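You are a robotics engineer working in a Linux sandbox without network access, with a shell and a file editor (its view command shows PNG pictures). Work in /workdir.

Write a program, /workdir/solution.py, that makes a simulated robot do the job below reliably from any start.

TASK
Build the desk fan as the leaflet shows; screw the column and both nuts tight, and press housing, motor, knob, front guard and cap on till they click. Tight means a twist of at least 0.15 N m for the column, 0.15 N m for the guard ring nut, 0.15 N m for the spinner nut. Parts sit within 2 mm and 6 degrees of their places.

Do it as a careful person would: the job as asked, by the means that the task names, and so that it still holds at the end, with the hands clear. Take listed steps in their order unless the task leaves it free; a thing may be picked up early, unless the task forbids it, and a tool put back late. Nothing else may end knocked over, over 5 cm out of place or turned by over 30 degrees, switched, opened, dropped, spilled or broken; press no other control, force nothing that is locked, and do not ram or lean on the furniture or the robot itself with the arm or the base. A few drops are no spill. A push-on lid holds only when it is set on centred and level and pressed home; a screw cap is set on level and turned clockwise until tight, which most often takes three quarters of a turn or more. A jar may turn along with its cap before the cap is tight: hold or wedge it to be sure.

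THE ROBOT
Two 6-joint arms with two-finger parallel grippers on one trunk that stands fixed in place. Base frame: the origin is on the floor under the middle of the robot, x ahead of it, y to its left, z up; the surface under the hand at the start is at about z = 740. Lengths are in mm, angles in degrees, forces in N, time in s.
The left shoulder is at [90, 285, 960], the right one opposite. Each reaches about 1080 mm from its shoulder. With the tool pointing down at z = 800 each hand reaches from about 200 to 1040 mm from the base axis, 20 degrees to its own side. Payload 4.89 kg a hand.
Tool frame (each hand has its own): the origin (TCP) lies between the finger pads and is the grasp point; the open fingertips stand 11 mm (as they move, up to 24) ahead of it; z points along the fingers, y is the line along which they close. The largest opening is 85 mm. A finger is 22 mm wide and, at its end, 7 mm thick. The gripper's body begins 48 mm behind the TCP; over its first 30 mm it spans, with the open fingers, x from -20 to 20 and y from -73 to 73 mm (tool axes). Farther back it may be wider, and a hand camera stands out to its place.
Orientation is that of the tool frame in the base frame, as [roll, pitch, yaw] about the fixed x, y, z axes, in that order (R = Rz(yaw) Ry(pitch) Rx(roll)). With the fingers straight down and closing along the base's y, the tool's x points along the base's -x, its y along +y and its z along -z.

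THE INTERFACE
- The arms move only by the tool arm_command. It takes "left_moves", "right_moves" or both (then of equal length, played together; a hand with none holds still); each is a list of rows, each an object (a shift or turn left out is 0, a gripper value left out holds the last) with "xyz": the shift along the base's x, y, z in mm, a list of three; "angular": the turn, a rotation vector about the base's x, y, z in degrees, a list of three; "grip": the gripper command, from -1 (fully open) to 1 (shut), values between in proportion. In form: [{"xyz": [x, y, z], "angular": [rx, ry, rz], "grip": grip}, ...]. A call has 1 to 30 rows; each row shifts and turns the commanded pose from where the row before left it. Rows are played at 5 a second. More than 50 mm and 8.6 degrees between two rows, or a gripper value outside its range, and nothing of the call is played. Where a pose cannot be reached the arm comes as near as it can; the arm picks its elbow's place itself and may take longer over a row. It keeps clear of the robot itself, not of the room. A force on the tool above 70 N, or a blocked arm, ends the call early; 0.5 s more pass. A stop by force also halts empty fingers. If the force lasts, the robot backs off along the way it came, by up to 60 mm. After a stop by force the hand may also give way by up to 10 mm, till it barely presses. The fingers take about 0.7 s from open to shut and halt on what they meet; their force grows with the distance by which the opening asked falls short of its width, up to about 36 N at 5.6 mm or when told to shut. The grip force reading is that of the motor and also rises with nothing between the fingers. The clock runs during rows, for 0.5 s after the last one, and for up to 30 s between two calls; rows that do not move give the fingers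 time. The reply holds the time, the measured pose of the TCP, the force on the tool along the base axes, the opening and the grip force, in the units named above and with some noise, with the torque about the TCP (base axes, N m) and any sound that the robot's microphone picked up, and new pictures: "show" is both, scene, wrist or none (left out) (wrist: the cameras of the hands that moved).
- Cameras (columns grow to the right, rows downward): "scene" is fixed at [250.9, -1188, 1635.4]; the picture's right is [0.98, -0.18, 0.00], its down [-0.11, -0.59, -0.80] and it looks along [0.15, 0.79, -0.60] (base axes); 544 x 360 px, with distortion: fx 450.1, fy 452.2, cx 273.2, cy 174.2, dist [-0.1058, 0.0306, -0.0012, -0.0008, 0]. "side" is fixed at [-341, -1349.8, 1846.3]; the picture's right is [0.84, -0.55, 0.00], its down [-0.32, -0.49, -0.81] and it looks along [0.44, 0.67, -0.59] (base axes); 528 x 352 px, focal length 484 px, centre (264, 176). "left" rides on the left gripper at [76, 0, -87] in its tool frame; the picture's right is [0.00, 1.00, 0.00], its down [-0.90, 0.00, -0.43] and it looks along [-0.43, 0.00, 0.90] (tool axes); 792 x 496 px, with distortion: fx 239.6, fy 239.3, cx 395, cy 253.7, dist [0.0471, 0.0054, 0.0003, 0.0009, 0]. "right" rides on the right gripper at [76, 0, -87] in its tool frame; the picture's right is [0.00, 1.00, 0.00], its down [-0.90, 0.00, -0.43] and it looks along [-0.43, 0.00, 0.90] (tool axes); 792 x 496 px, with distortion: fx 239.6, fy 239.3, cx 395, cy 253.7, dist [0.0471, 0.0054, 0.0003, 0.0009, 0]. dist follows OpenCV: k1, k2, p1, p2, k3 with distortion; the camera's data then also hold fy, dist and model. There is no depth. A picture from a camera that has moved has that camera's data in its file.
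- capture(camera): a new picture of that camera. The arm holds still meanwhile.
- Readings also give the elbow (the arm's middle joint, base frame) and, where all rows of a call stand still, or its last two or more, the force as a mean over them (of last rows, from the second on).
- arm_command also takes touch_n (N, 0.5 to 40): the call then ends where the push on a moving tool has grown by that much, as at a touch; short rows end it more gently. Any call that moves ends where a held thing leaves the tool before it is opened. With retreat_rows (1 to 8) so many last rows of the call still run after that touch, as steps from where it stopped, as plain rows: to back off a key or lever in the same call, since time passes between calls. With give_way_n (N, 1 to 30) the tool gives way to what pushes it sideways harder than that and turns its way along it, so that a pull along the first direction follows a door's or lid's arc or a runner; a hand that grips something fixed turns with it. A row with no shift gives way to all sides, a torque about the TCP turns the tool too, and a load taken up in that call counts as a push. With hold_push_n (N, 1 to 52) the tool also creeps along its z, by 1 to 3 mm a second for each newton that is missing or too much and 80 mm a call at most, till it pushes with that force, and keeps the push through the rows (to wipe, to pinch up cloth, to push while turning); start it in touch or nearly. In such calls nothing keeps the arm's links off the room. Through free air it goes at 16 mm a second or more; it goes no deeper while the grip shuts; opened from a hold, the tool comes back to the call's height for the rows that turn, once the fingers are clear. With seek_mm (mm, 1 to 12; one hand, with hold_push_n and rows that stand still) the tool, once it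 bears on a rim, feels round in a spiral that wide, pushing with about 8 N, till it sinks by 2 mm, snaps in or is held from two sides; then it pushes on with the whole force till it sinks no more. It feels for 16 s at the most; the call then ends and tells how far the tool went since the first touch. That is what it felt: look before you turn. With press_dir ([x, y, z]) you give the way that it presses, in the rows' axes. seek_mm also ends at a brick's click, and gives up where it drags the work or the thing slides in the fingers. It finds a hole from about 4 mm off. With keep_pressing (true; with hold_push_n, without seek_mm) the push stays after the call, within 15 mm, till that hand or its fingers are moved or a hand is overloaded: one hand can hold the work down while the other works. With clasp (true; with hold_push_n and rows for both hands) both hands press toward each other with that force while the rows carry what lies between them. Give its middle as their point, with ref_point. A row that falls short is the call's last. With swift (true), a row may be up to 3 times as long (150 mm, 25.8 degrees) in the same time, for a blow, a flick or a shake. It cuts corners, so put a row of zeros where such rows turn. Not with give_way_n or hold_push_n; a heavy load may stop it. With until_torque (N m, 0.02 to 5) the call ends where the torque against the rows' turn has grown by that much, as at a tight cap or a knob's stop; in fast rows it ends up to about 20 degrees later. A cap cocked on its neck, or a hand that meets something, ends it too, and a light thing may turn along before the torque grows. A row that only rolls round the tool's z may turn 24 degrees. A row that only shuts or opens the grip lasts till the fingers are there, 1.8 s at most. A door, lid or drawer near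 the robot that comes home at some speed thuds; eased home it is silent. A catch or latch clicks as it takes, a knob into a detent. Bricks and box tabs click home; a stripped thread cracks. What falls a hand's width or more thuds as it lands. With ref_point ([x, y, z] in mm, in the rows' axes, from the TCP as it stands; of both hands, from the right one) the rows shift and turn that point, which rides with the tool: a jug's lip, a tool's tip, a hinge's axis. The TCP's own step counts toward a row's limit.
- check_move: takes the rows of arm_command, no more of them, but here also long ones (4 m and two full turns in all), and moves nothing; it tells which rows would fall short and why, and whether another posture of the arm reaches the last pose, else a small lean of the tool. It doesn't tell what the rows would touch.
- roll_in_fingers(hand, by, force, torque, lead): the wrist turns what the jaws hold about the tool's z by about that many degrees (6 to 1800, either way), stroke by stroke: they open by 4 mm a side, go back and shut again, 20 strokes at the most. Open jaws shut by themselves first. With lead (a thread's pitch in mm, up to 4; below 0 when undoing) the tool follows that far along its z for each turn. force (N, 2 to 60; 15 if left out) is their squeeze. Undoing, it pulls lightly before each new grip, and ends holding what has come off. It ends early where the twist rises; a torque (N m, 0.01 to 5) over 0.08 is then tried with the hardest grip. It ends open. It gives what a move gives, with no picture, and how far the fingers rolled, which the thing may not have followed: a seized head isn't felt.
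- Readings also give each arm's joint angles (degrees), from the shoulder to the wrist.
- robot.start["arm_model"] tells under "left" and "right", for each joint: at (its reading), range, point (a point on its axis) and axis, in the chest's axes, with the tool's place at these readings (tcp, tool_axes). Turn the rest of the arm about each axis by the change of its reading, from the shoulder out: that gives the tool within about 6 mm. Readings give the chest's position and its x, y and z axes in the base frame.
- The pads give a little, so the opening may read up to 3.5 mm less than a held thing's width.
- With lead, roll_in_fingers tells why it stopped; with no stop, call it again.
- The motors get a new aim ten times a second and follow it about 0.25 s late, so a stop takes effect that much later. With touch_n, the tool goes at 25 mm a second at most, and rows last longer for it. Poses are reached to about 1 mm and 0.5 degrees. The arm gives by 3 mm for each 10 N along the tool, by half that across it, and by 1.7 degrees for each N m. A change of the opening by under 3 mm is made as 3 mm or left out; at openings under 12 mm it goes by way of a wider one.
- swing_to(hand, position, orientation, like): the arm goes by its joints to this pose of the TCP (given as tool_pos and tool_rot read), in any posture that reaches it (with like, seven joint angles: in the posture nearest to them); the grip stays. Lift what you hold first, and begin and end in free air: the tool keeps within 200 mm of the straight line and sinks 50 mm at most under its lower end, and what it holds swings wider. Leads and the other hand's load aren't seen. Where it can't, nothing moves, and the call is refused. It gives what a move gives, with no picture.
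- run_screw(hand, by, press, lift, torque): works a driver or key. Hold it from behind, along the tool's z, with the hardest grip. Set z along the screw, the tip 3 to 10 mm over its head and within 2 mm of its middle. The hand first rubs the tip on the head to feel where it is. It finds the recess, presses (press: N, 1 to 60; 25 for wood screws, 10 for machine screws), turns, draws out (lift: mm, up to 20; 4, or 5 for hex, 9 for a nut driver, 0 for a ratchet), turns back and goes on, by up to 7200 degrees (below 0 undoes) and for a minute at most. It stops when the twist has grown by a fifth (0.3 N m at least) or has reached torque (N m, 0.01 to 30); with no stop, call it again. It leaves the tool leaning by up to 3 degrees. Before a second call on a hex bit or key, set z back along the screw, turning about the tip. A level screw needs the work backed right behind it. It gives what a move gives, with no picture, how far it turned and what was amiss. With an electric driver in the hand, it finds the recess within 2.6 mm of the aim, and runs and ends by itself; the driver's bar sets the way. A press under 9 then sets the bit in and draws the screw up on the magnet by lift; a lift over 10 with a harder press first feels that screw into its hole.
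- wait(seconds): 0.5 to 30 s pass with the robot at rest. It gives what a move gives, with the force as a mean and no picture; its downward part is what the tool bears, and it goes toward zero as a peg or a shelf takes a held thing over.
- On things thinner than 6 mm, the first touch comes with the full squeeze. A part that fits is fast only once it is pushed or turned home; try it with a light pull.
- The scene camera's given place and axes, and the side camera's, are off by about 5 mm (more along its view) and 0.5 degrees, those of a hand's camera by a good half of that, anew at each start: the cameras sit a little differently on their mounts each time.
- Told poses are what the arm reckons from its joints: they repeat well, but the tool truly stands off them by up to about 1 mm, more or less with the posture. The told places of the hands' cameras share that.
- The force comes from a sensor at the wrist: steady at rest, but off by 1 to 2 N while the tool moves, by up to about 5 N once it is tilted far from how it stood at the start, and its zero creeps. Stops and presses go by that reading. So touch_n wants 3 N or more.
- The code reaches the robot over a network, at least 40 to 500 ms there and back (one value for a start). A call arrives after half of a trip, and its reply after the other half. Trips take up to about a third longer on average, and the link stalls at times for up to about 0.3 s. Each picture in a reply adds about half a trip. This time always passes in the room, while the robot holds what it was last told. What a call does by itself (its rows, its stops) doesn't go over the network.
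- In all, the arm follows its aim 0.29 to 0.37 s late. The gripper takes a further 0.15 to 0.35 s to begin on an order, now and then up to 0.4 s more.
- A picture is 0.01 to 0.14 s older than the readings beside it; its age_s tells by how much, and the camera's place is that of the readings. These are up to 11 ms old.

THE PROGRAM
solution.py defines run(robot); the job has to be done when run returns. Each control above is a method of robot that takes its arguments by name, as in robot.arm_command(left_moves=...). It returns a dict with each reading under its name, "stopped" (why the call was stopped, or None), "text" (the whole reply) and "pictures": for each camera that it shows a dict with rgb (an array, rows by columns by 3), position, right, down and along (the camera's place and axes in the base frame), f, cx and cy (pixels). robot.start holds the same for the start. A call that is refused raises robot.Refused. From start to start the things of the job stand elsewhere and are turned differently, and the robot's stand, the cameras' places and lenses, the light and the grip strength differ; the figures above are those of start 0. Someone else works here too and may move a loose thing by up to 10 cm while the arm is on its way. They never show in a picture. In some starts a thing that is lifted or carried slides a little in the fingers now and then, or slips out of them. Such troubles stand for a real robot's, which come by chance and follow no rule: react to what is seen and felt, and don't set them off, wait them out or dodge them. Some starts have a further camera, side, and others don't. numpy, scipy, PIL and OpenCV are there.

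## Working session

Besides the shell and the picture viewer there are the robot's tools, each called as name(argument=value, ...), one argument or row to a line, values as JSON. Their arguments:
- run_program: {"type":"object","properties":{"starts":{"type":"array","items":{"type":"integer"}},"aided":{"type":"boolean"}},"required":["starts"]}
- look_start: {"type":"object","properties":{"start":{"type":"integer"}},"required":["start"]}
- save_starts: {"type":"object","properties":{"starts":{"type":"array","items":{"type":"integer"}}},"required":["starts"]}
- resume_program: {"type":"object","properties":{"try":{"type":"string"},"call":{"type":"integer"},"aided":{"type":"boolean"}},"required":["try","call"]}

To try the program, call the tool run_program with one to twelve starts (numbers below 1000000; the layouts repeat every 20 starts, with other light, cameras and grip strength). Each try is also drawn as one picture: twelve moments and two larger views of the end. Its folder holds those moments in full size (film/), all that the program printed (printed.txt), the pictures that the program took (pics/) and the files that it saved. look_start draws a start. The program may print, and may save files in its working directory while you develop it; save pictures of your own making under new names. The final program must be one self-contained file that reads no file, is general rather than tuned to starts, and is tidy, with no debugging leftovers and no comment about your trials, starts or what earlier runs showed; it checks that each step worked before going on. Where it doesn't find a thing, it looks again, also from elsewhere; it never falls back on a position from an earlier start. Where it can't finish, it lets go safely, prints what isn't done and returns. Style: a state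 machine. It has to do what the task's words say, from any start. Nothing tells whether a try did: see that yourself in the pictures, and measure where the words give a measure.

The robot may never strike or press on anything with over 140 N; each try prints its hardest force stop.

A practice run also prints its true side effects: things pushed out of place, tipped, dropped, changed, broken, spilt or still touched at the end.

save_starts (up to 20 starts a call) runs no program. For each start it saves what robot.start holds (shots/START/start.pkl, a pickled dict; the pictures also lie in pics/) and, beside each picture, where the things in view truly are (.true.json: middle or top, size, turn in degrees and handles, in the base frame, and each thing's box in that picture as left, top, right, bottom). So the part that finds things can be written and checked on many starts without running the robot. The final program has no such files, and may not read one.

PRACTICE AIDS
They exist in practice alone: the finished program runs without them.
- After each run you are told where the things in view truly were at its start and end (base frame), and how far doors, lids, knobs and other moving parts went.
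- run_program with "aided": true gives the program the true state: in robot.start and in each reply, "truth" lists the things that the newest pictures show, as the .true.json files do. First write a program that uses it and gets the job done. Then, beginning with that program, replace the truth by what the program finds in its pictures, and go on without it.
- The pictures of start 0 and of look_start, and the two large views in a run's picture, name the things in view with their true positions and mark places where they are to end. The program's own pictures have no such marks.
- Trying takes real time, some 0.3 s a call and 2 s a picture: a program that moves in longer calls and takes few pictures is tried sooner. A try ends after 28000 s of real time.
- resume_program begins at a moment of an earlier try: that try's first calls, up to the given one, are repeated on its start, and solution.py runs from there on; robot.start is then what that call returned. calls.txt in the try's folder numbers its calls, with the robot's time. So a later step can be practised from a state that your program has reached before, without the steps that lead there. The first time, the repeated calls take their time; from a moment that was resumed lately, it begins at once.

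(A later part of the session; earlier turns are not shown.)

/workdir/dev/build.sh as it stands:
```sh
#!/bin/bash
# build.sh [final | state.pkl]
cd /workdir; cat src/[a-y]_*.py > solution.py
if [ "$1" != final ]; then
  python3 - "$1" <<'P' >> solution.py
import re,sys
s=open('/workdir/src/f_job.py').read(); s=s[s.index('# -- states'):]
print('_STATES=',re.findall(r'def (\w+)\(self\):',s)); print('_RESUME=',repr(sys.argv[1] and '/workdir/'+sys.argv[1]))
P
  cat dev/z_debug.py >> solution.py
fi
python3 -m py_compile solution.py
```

```bash
cd /workdir && ls runs/062_start246 | head; head -c 1500 runs/062_start246/calls.txt; echo; grep -c . runs/062_start246/calls.txt; grep -i "snap\|click" runs/062_start246/calls.txt | cut -c1-250 | head -20
```

```text
calls.txt
film
film.png
pics
printed.txt
solution.py
1 1.2 s arm_command
2 2.2 s arm_command
3 4.5 s arm_command
4 5.5 s arm_command
5 7.4 s arm_command
6 8.4 s arm_command
7 11.1 s arm_command
8 12.1 s arm_command
9 13.9 s arm_command
10 15.8 s arm_command
11 18.9 s arm_command
12 20.8 s arm_command
13 22.7 s arm_command
14 23.7 s arm_command
15 25.5 s arm_command
16 26.5 s arm_command
17 29.7 s arm_command
18 30.7 s arm_command
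19 32.4 s arm_command
20 33.4 s arm_command
21 35.2 s arm_command
22 36.2 s arm_command
23 38.0 s arm_command
24 39.1 s arm_command
25 41.3 s arm_command
26 42.3 s arm_command
27 44.1 s arm_command
28 45.3 s arm_command
29 47.1 s arm_command
30 48.1 s arm_command
31 58.5 s arm_command
32 59.5 s arm_command
33 62.3 s arm_command
34 63.3 s arm_command
35 66.1 s arm_command
36 67.1 s arm_command
37 69.8 s arm_command
38 70.8 s arm_command
39 73.6 s arm_command
40 74.6 s arm_command
41 77.4 s arm_command
42 78.4 s arm_command
43 90.7 s arm_command
44 92.9 s arm_command
45 99.8 s arm_command
46 102.4 s arm_command
47 103.4 s arm_command
48 106.2 s arm_command
49 107.2 s arm_command
50 110.0 s arm_command
51 111.0 s arm_command
52 113.8 s arm_command
53 114.8 s arm_command
54 117.5 s arm_command
55 118.5 s arm_command
56 121.3 s arm_command
57 122.3 s arm_command
58 157.0 s arm_command
59 158.4 s arm_command
60 164.9 s arm_command
61 165.9 s arm_command
62 169.0 s arm_command
63 170.8 s arm_command
64 173.0 s arm_command
65 176.1 s arm_command
66 178.3 s arm_command
67 179.7 s arm_command
68 181.1 s arm_comm
713
```

View /workdir/runs/062_start246/film.png

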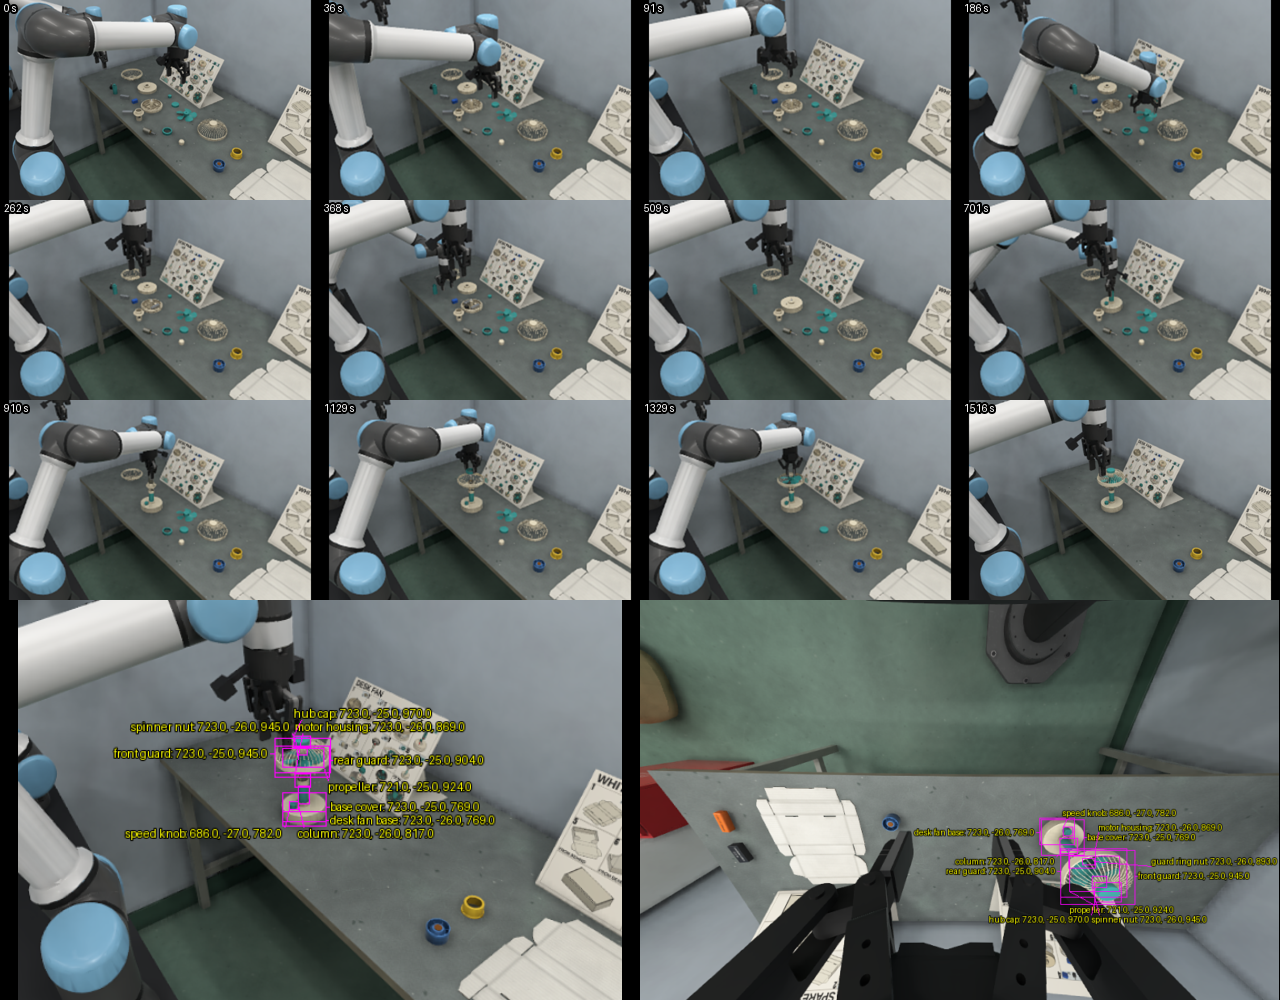

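```bash
cd /workdir && cat dev/pv.py; ls runs/062_start246/pics | grep png | tr '\n' ' ' | cut -c1-3000; sed -n '340,470p' runs/062_start246/calls.txt | awk '{printf "%s:%s ", $1,$2}'
```

```text
import sys,glob,json,cv2,numpy as np
D,a,b=sys.argv[1],int(sys.argv[2]),int(sys.argv[3])
crop=len(sys.argv)>4
fs=[f for f in sorted(glob.glob(f'/workdir/runs/{D}/pics/*.json')) if a<=int(f.split('/')[-1][:3])<=b and ('left' in f or 'right' in f)]
ims=[]
for f in fs:
    j=json.load(open(f)); n=f.split('/')[-1][:5]
    print(n,np.round(j['position']).tolist(),end='; ')
    im=cv2.imread(f[:-4]+'png')
    im=cv2.resize(im[20:400,200:590],(316,308)) if crop else cv2.resize(im,None,fx=0.4,fy=0.4,interpolation=cv2.INTER_AREA)
    cv2.putText(im,n,(5,20),0,0.7,(0,255,255),2)
    ims.append(im)
while len(ims)%5: ims.append(ims[0]*0)
cv2.imwrite('/tmp/m.png',np.vstack([np.hstack(ims[i:i+5]) for i in range(0,len(ims),5)]))
000_left.png 000_right.png 000_scene.png 000_side.png 007_left.png 010_left.png 012_left.png 015_left.png 017_left.png 020_left.png 025_right.png 027_right.png 030_right.png 033_right.png 035_right.png 038_right.png 041_right.png 043_right.png 046_right.png 048_right.png 051_right.png 053_right.png 060_left.png 063_left.png 065_left.png 068_left.png 070_left.png 073_left.png 078_right.png 091_right.png 093_right.png 095_right.png 098_right.png 100_right.png 104_right.png 107_right.png 112_right.png 117_right.png 129_right.png 134_left.png 136_left.png 141_left.png 144_left.png 159_left.png 163_left.png 165_left.png 167_left.png 169_left.png 171_left.png 175_left.png 179_left.png 183_left.png 192_left.png 196_left.png 200_left.png 203_left.png 209_left.png 212_left.png 214_left.png 218_left.png 222_left.png 231_left.png 236_right.png 238_right.png 243_right.png 251_right.png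 253_right.png 255_right.png 257_right.png 259_right.png 263_right.png 265_right.png 267_right.png 269_right.png 271_right.png 288_left.png 290_left.png 292_left.png 294_left.png 296_left.png 310_left.png 312_left.png 314_left.png 317_left.png 319_left.png 322_left.png 324_left.png 329_left.png 333_left.png 335_left.png 348_left.png 352_left.png 360_left.png 362_left.png 404_left.png 409_right.png 411_right.png 415_right.png 417_right.png 430_right.png 433_right.png 436_right.png 438_right.png 440_right.png 442_right.png 456_right.png 458_right.png 460_right.png 462_right.png 464_right.png 467_right.png 471_right.png 473_right.png 476_right.png 500_right.png 502_right.png 505_right.png 507_right.png 509_right.png 513_left.png 515_left.png 520_left.png 522_left.png 532_left.png 535_left.png 540_left.png 547_left.png 549_left.png 551_left.png 553_left.png 555_left.png 559_left.png 561_left.png 566_left.png 569_left.png 576_left.png 580_right.png 582_right.png 586_right.png 590_right.png 629_right.png 632_right.png 636_right.png 638_right.png 647_right.png 653_right.png 657_right.png 659_right.png 718_right.png 721_right.png 726_right.png 729_right.png 743_right.png 746_right.png 752_right.png 754_right.png 760_right.png 769_right.png 
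340:730.4 341:732.2 342:736.2 343:737.4 344:738.8 345:745.6 346:747.0 347:748.4 348:749.8 349:753.9 350:755.2 351:756.4 352:757.8 353:758.8 354:760.2 355:761.7 356:763.1 357:764.5 358:766.1 359:767.1 360:772.3 361:773.9 362:779.0 363:780.0 364:782.0 365:783.0 366:784.6 367:786.6 368:788.8 369:789.8 370:792.5 371:793.5 372:794.8 373:797.0 374:799.0 375:801.0 376:802.4 377:803.8 378:805.2 379:806.6 380:808.0 381:809.5 382:810.9 383:812.2 384:813.2 385:815.2 386:819.4 387:820.4 388:823.3 389:824.3 390:827.1 391:828.1 392:831.0 393:832.0 394:834.8 395:835.8 396:841.6 397:848.6 398:850.6 399:851.8 400:855.2 401:856.8 402:861.3 403:863.5 404:864.9 405:866.3 406:868.5 407:872.2 408:873.2 409:876.0 410:877.0 411:879.9 412:880.9 413:883.8 414:884.8 415:887.6 416:888.6 417:894.2 418:895.9 419:896.9 420:898.5 421:901.9 422:903.5 423:904.5 424:907.7 425:908.7 426:910.5 427:911.5 428:913.2 429:914.6 430:917.5 431:919.5 432:921.5 433:923.5 434:924.9 435:926.3 436:927.7 437:929.1 438:930.5 439:932.1 440:933.1 441:935.3 442:936.9 443:937.9 444:939.7 445:942.9 446:945.6 447:947.0 448:948.4 449:950.0 450:951.5 451:952.5 452:955.4 453:956.4 454:959.3 455:960.4 456:963.2 457:964.2 458:967.0 459:968.0 460:976.5 461:977.9 462:982.7 463:984.5 464:987.0 465:988.0 466:989.6 467:990.8 468:994.2 469:996.2 470:997.2 
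```

```bash
cd /workdir && python3 dev/pv.py 062_start246 404 476 c
```

```text
404_l [718.0, -28.0, 984.0]; 409_r [719.0, -27.0, 984.0]; 411_r [596.0, -83.0, 944.0]; 415_r [523.0, -81.0, 898.0]; 417_r [643.0, -30.0, 1012.0]; 430_r [720.0, -28.0, 1042.0]; 433_r [621.0, -136.0, 934.0]; 436_r [515.0, -148.0, 933.0]; 438_r [490.0, -251.0, 933.0]; 440_r [578.0, -311.0, 934.0]; 442_r [664.0, -249.0, 934.0]; 456_r [647.0, -96.0, 958.0]; 458_r [541.0, -113.0, 958.0]; 460_r [521.0, -216.0, 958.0]; 462_r [611.0, -272.0, 958.0]; 464_r [694.0, -205.0, 958.0]; 467_r [606.0, -178.0, 919.0]; 471_r [675.0, -208.0, 880.0]; 473_r [794.0, -47.0, 1043.0]; 476_r [794.0, -47.0, 1036.0]; 
```

View /tmp/m.png

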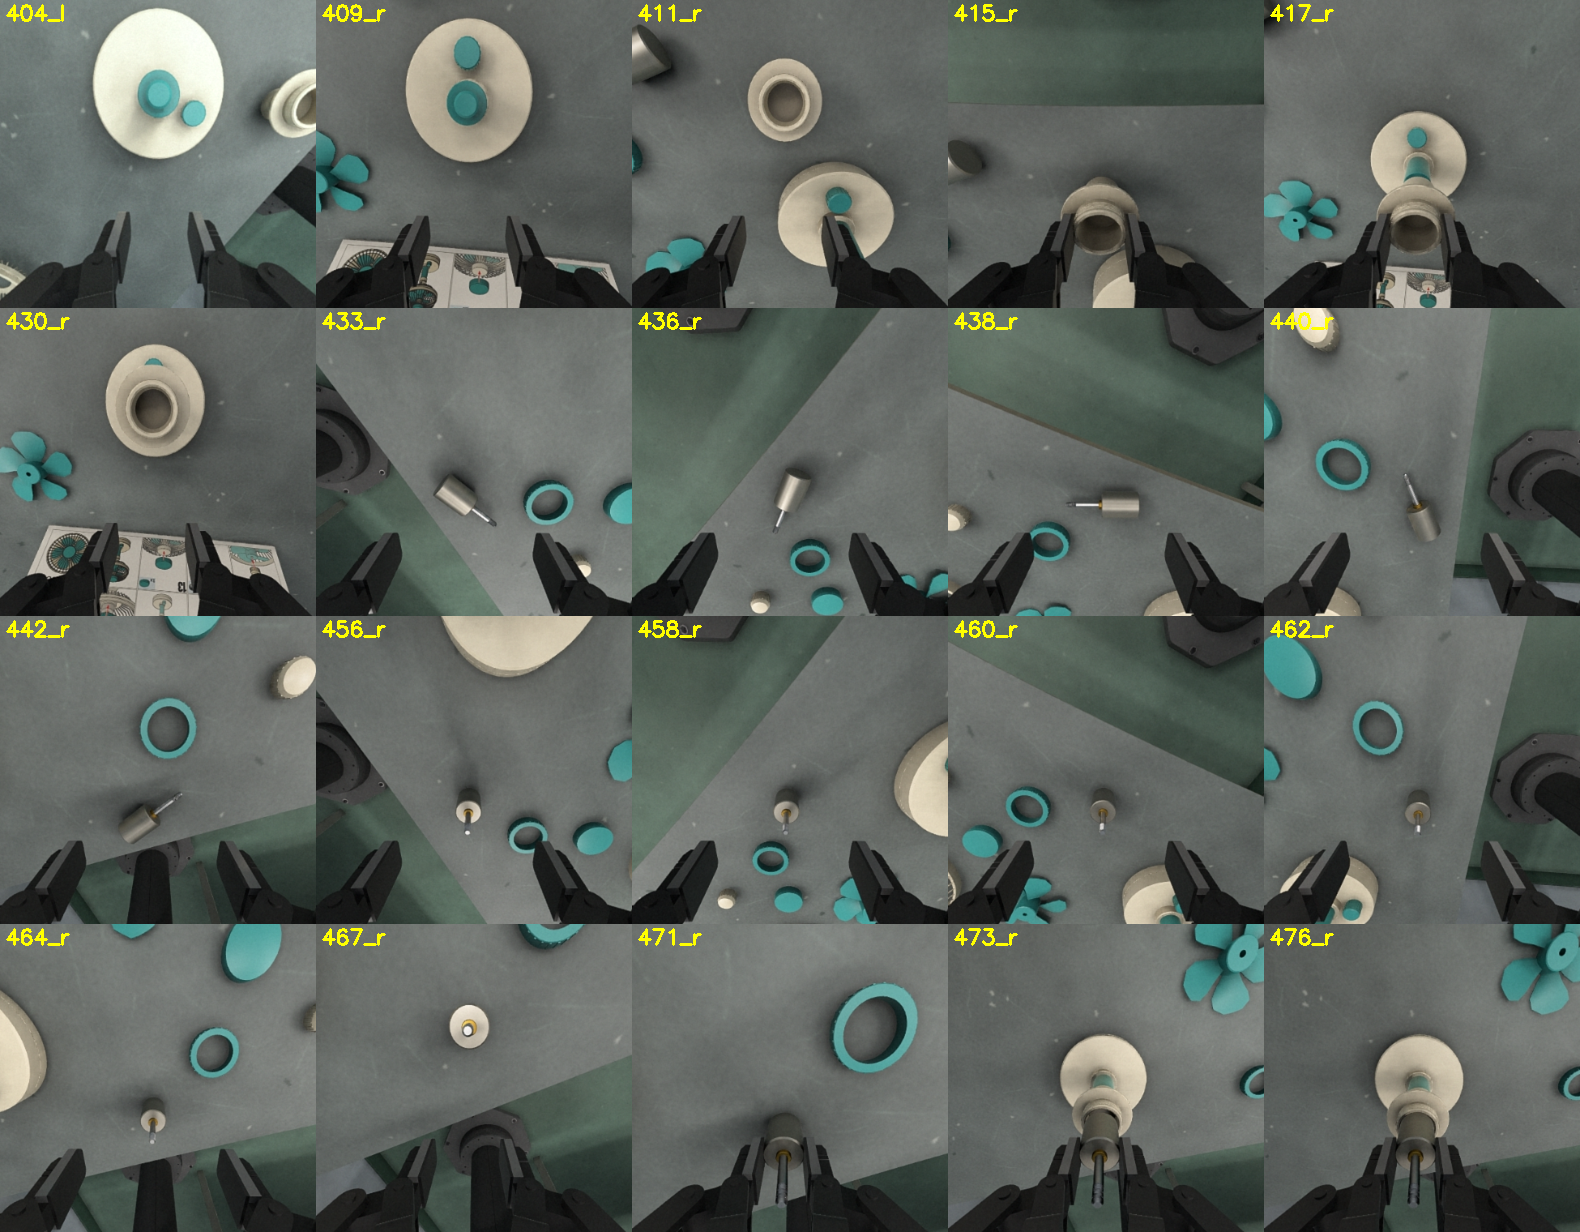

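```bash
cd /workdir && python3 dev/pv.py 062_start246 471 561 c
```

```text
471_r [675.0, -208.0, 880.0]; 473_r [794.0, -47.0, 1043.0]; 476_r [794.0, -47.0, 1036.0]; 500_r [698.0, 107.0, 958.0]; 502_r [643.0, 15.0, 959.0]; 505_r [538.0, 37.0, 958.0]; 507_r [523.0, 141.0, 958.0]; 509_r [616.0, 193.0, 958.0]; 513_l [719.0, -28.0, 1044.0]; 515_l [605.0, 102.0, 921.0]; 520_l [528.0, 108.0, 878.0]; 522_l [646.0, -7.0, 1043.0]; 532_l [719.0, -26.0, 1053.0]; 535_l [817.0, 342.0, 919.0]; 540_l [731.0, 288.0, 880.0]; 547_l [827.0, 137.0, 968.0]; 549_l [732.0, 218.0, 968.0]; 551_l [623.0, 155.0, 968.0]; 553_l [644.0, 31.0, 969.0]; 555_l [768.0, 10.0, 968.0]; 559_l [719.0, -28.0, 1053.0]; 561_l [726.0, 138.0, 919.0]; 
```

View /tmp/m.png

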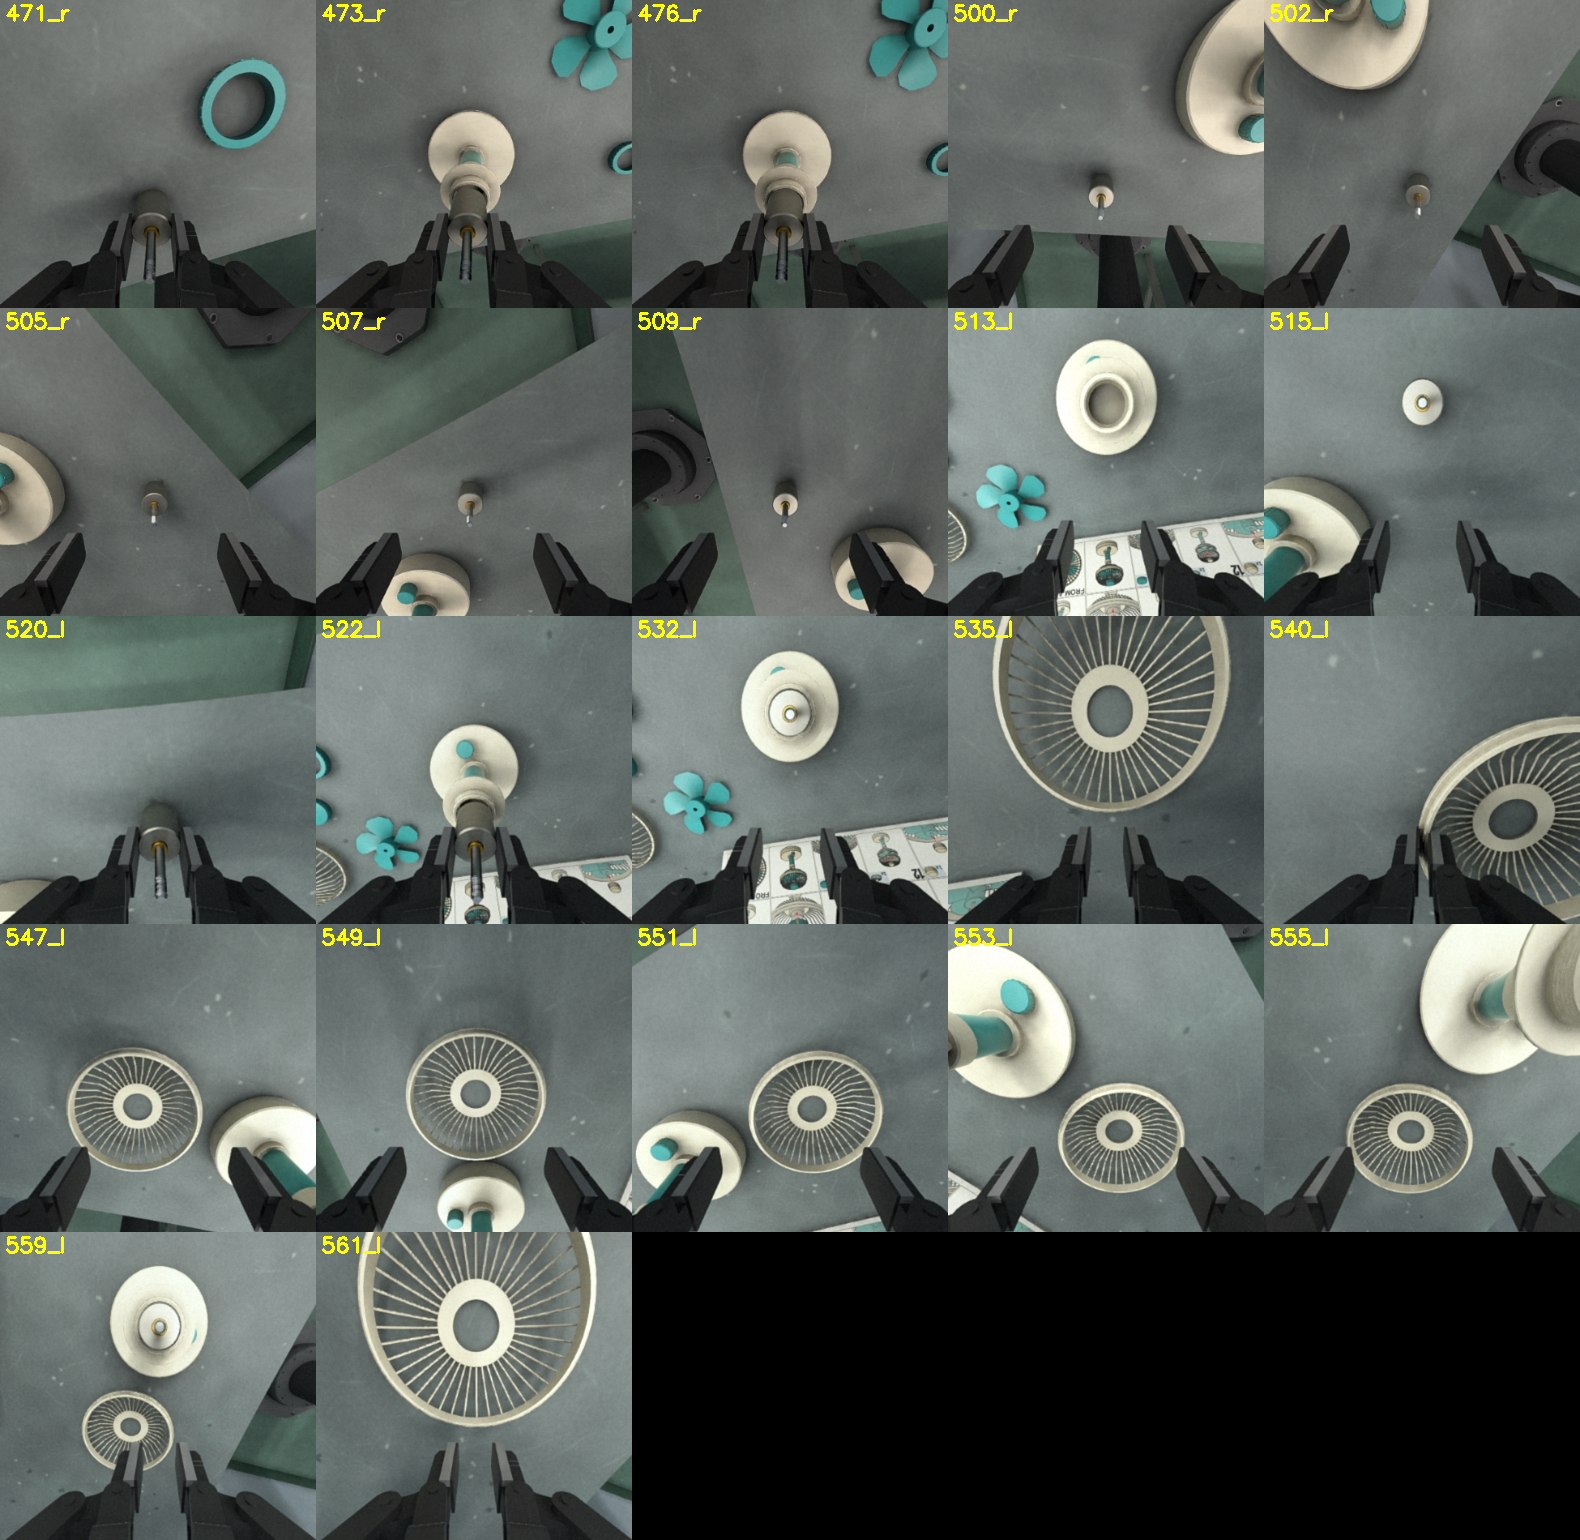

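```bash
cd /workdir && dev/build.sh && cat dev/sum.sh && df -h /workdir | tail -1
```

```text
#!/bin/bash
# sum.sh prefix : one line per run, with setbacks
for d in /workdir/runs/$1*; do echo "== $(basename $d): $(grep -E '^\[' $d/log.txt | tail -1 | cut -c1-50) | $(tail -1 $d/printed.txt | cut -c1-90)"; awk '/^\[/{s=$1" "$2" "$3} /SETBACK/{print "   ",s,$0}' $d/log.txt | cut -c1-130 | head -${2:-8}; done
/dev/vda        252G   23G   59G  28% /
```

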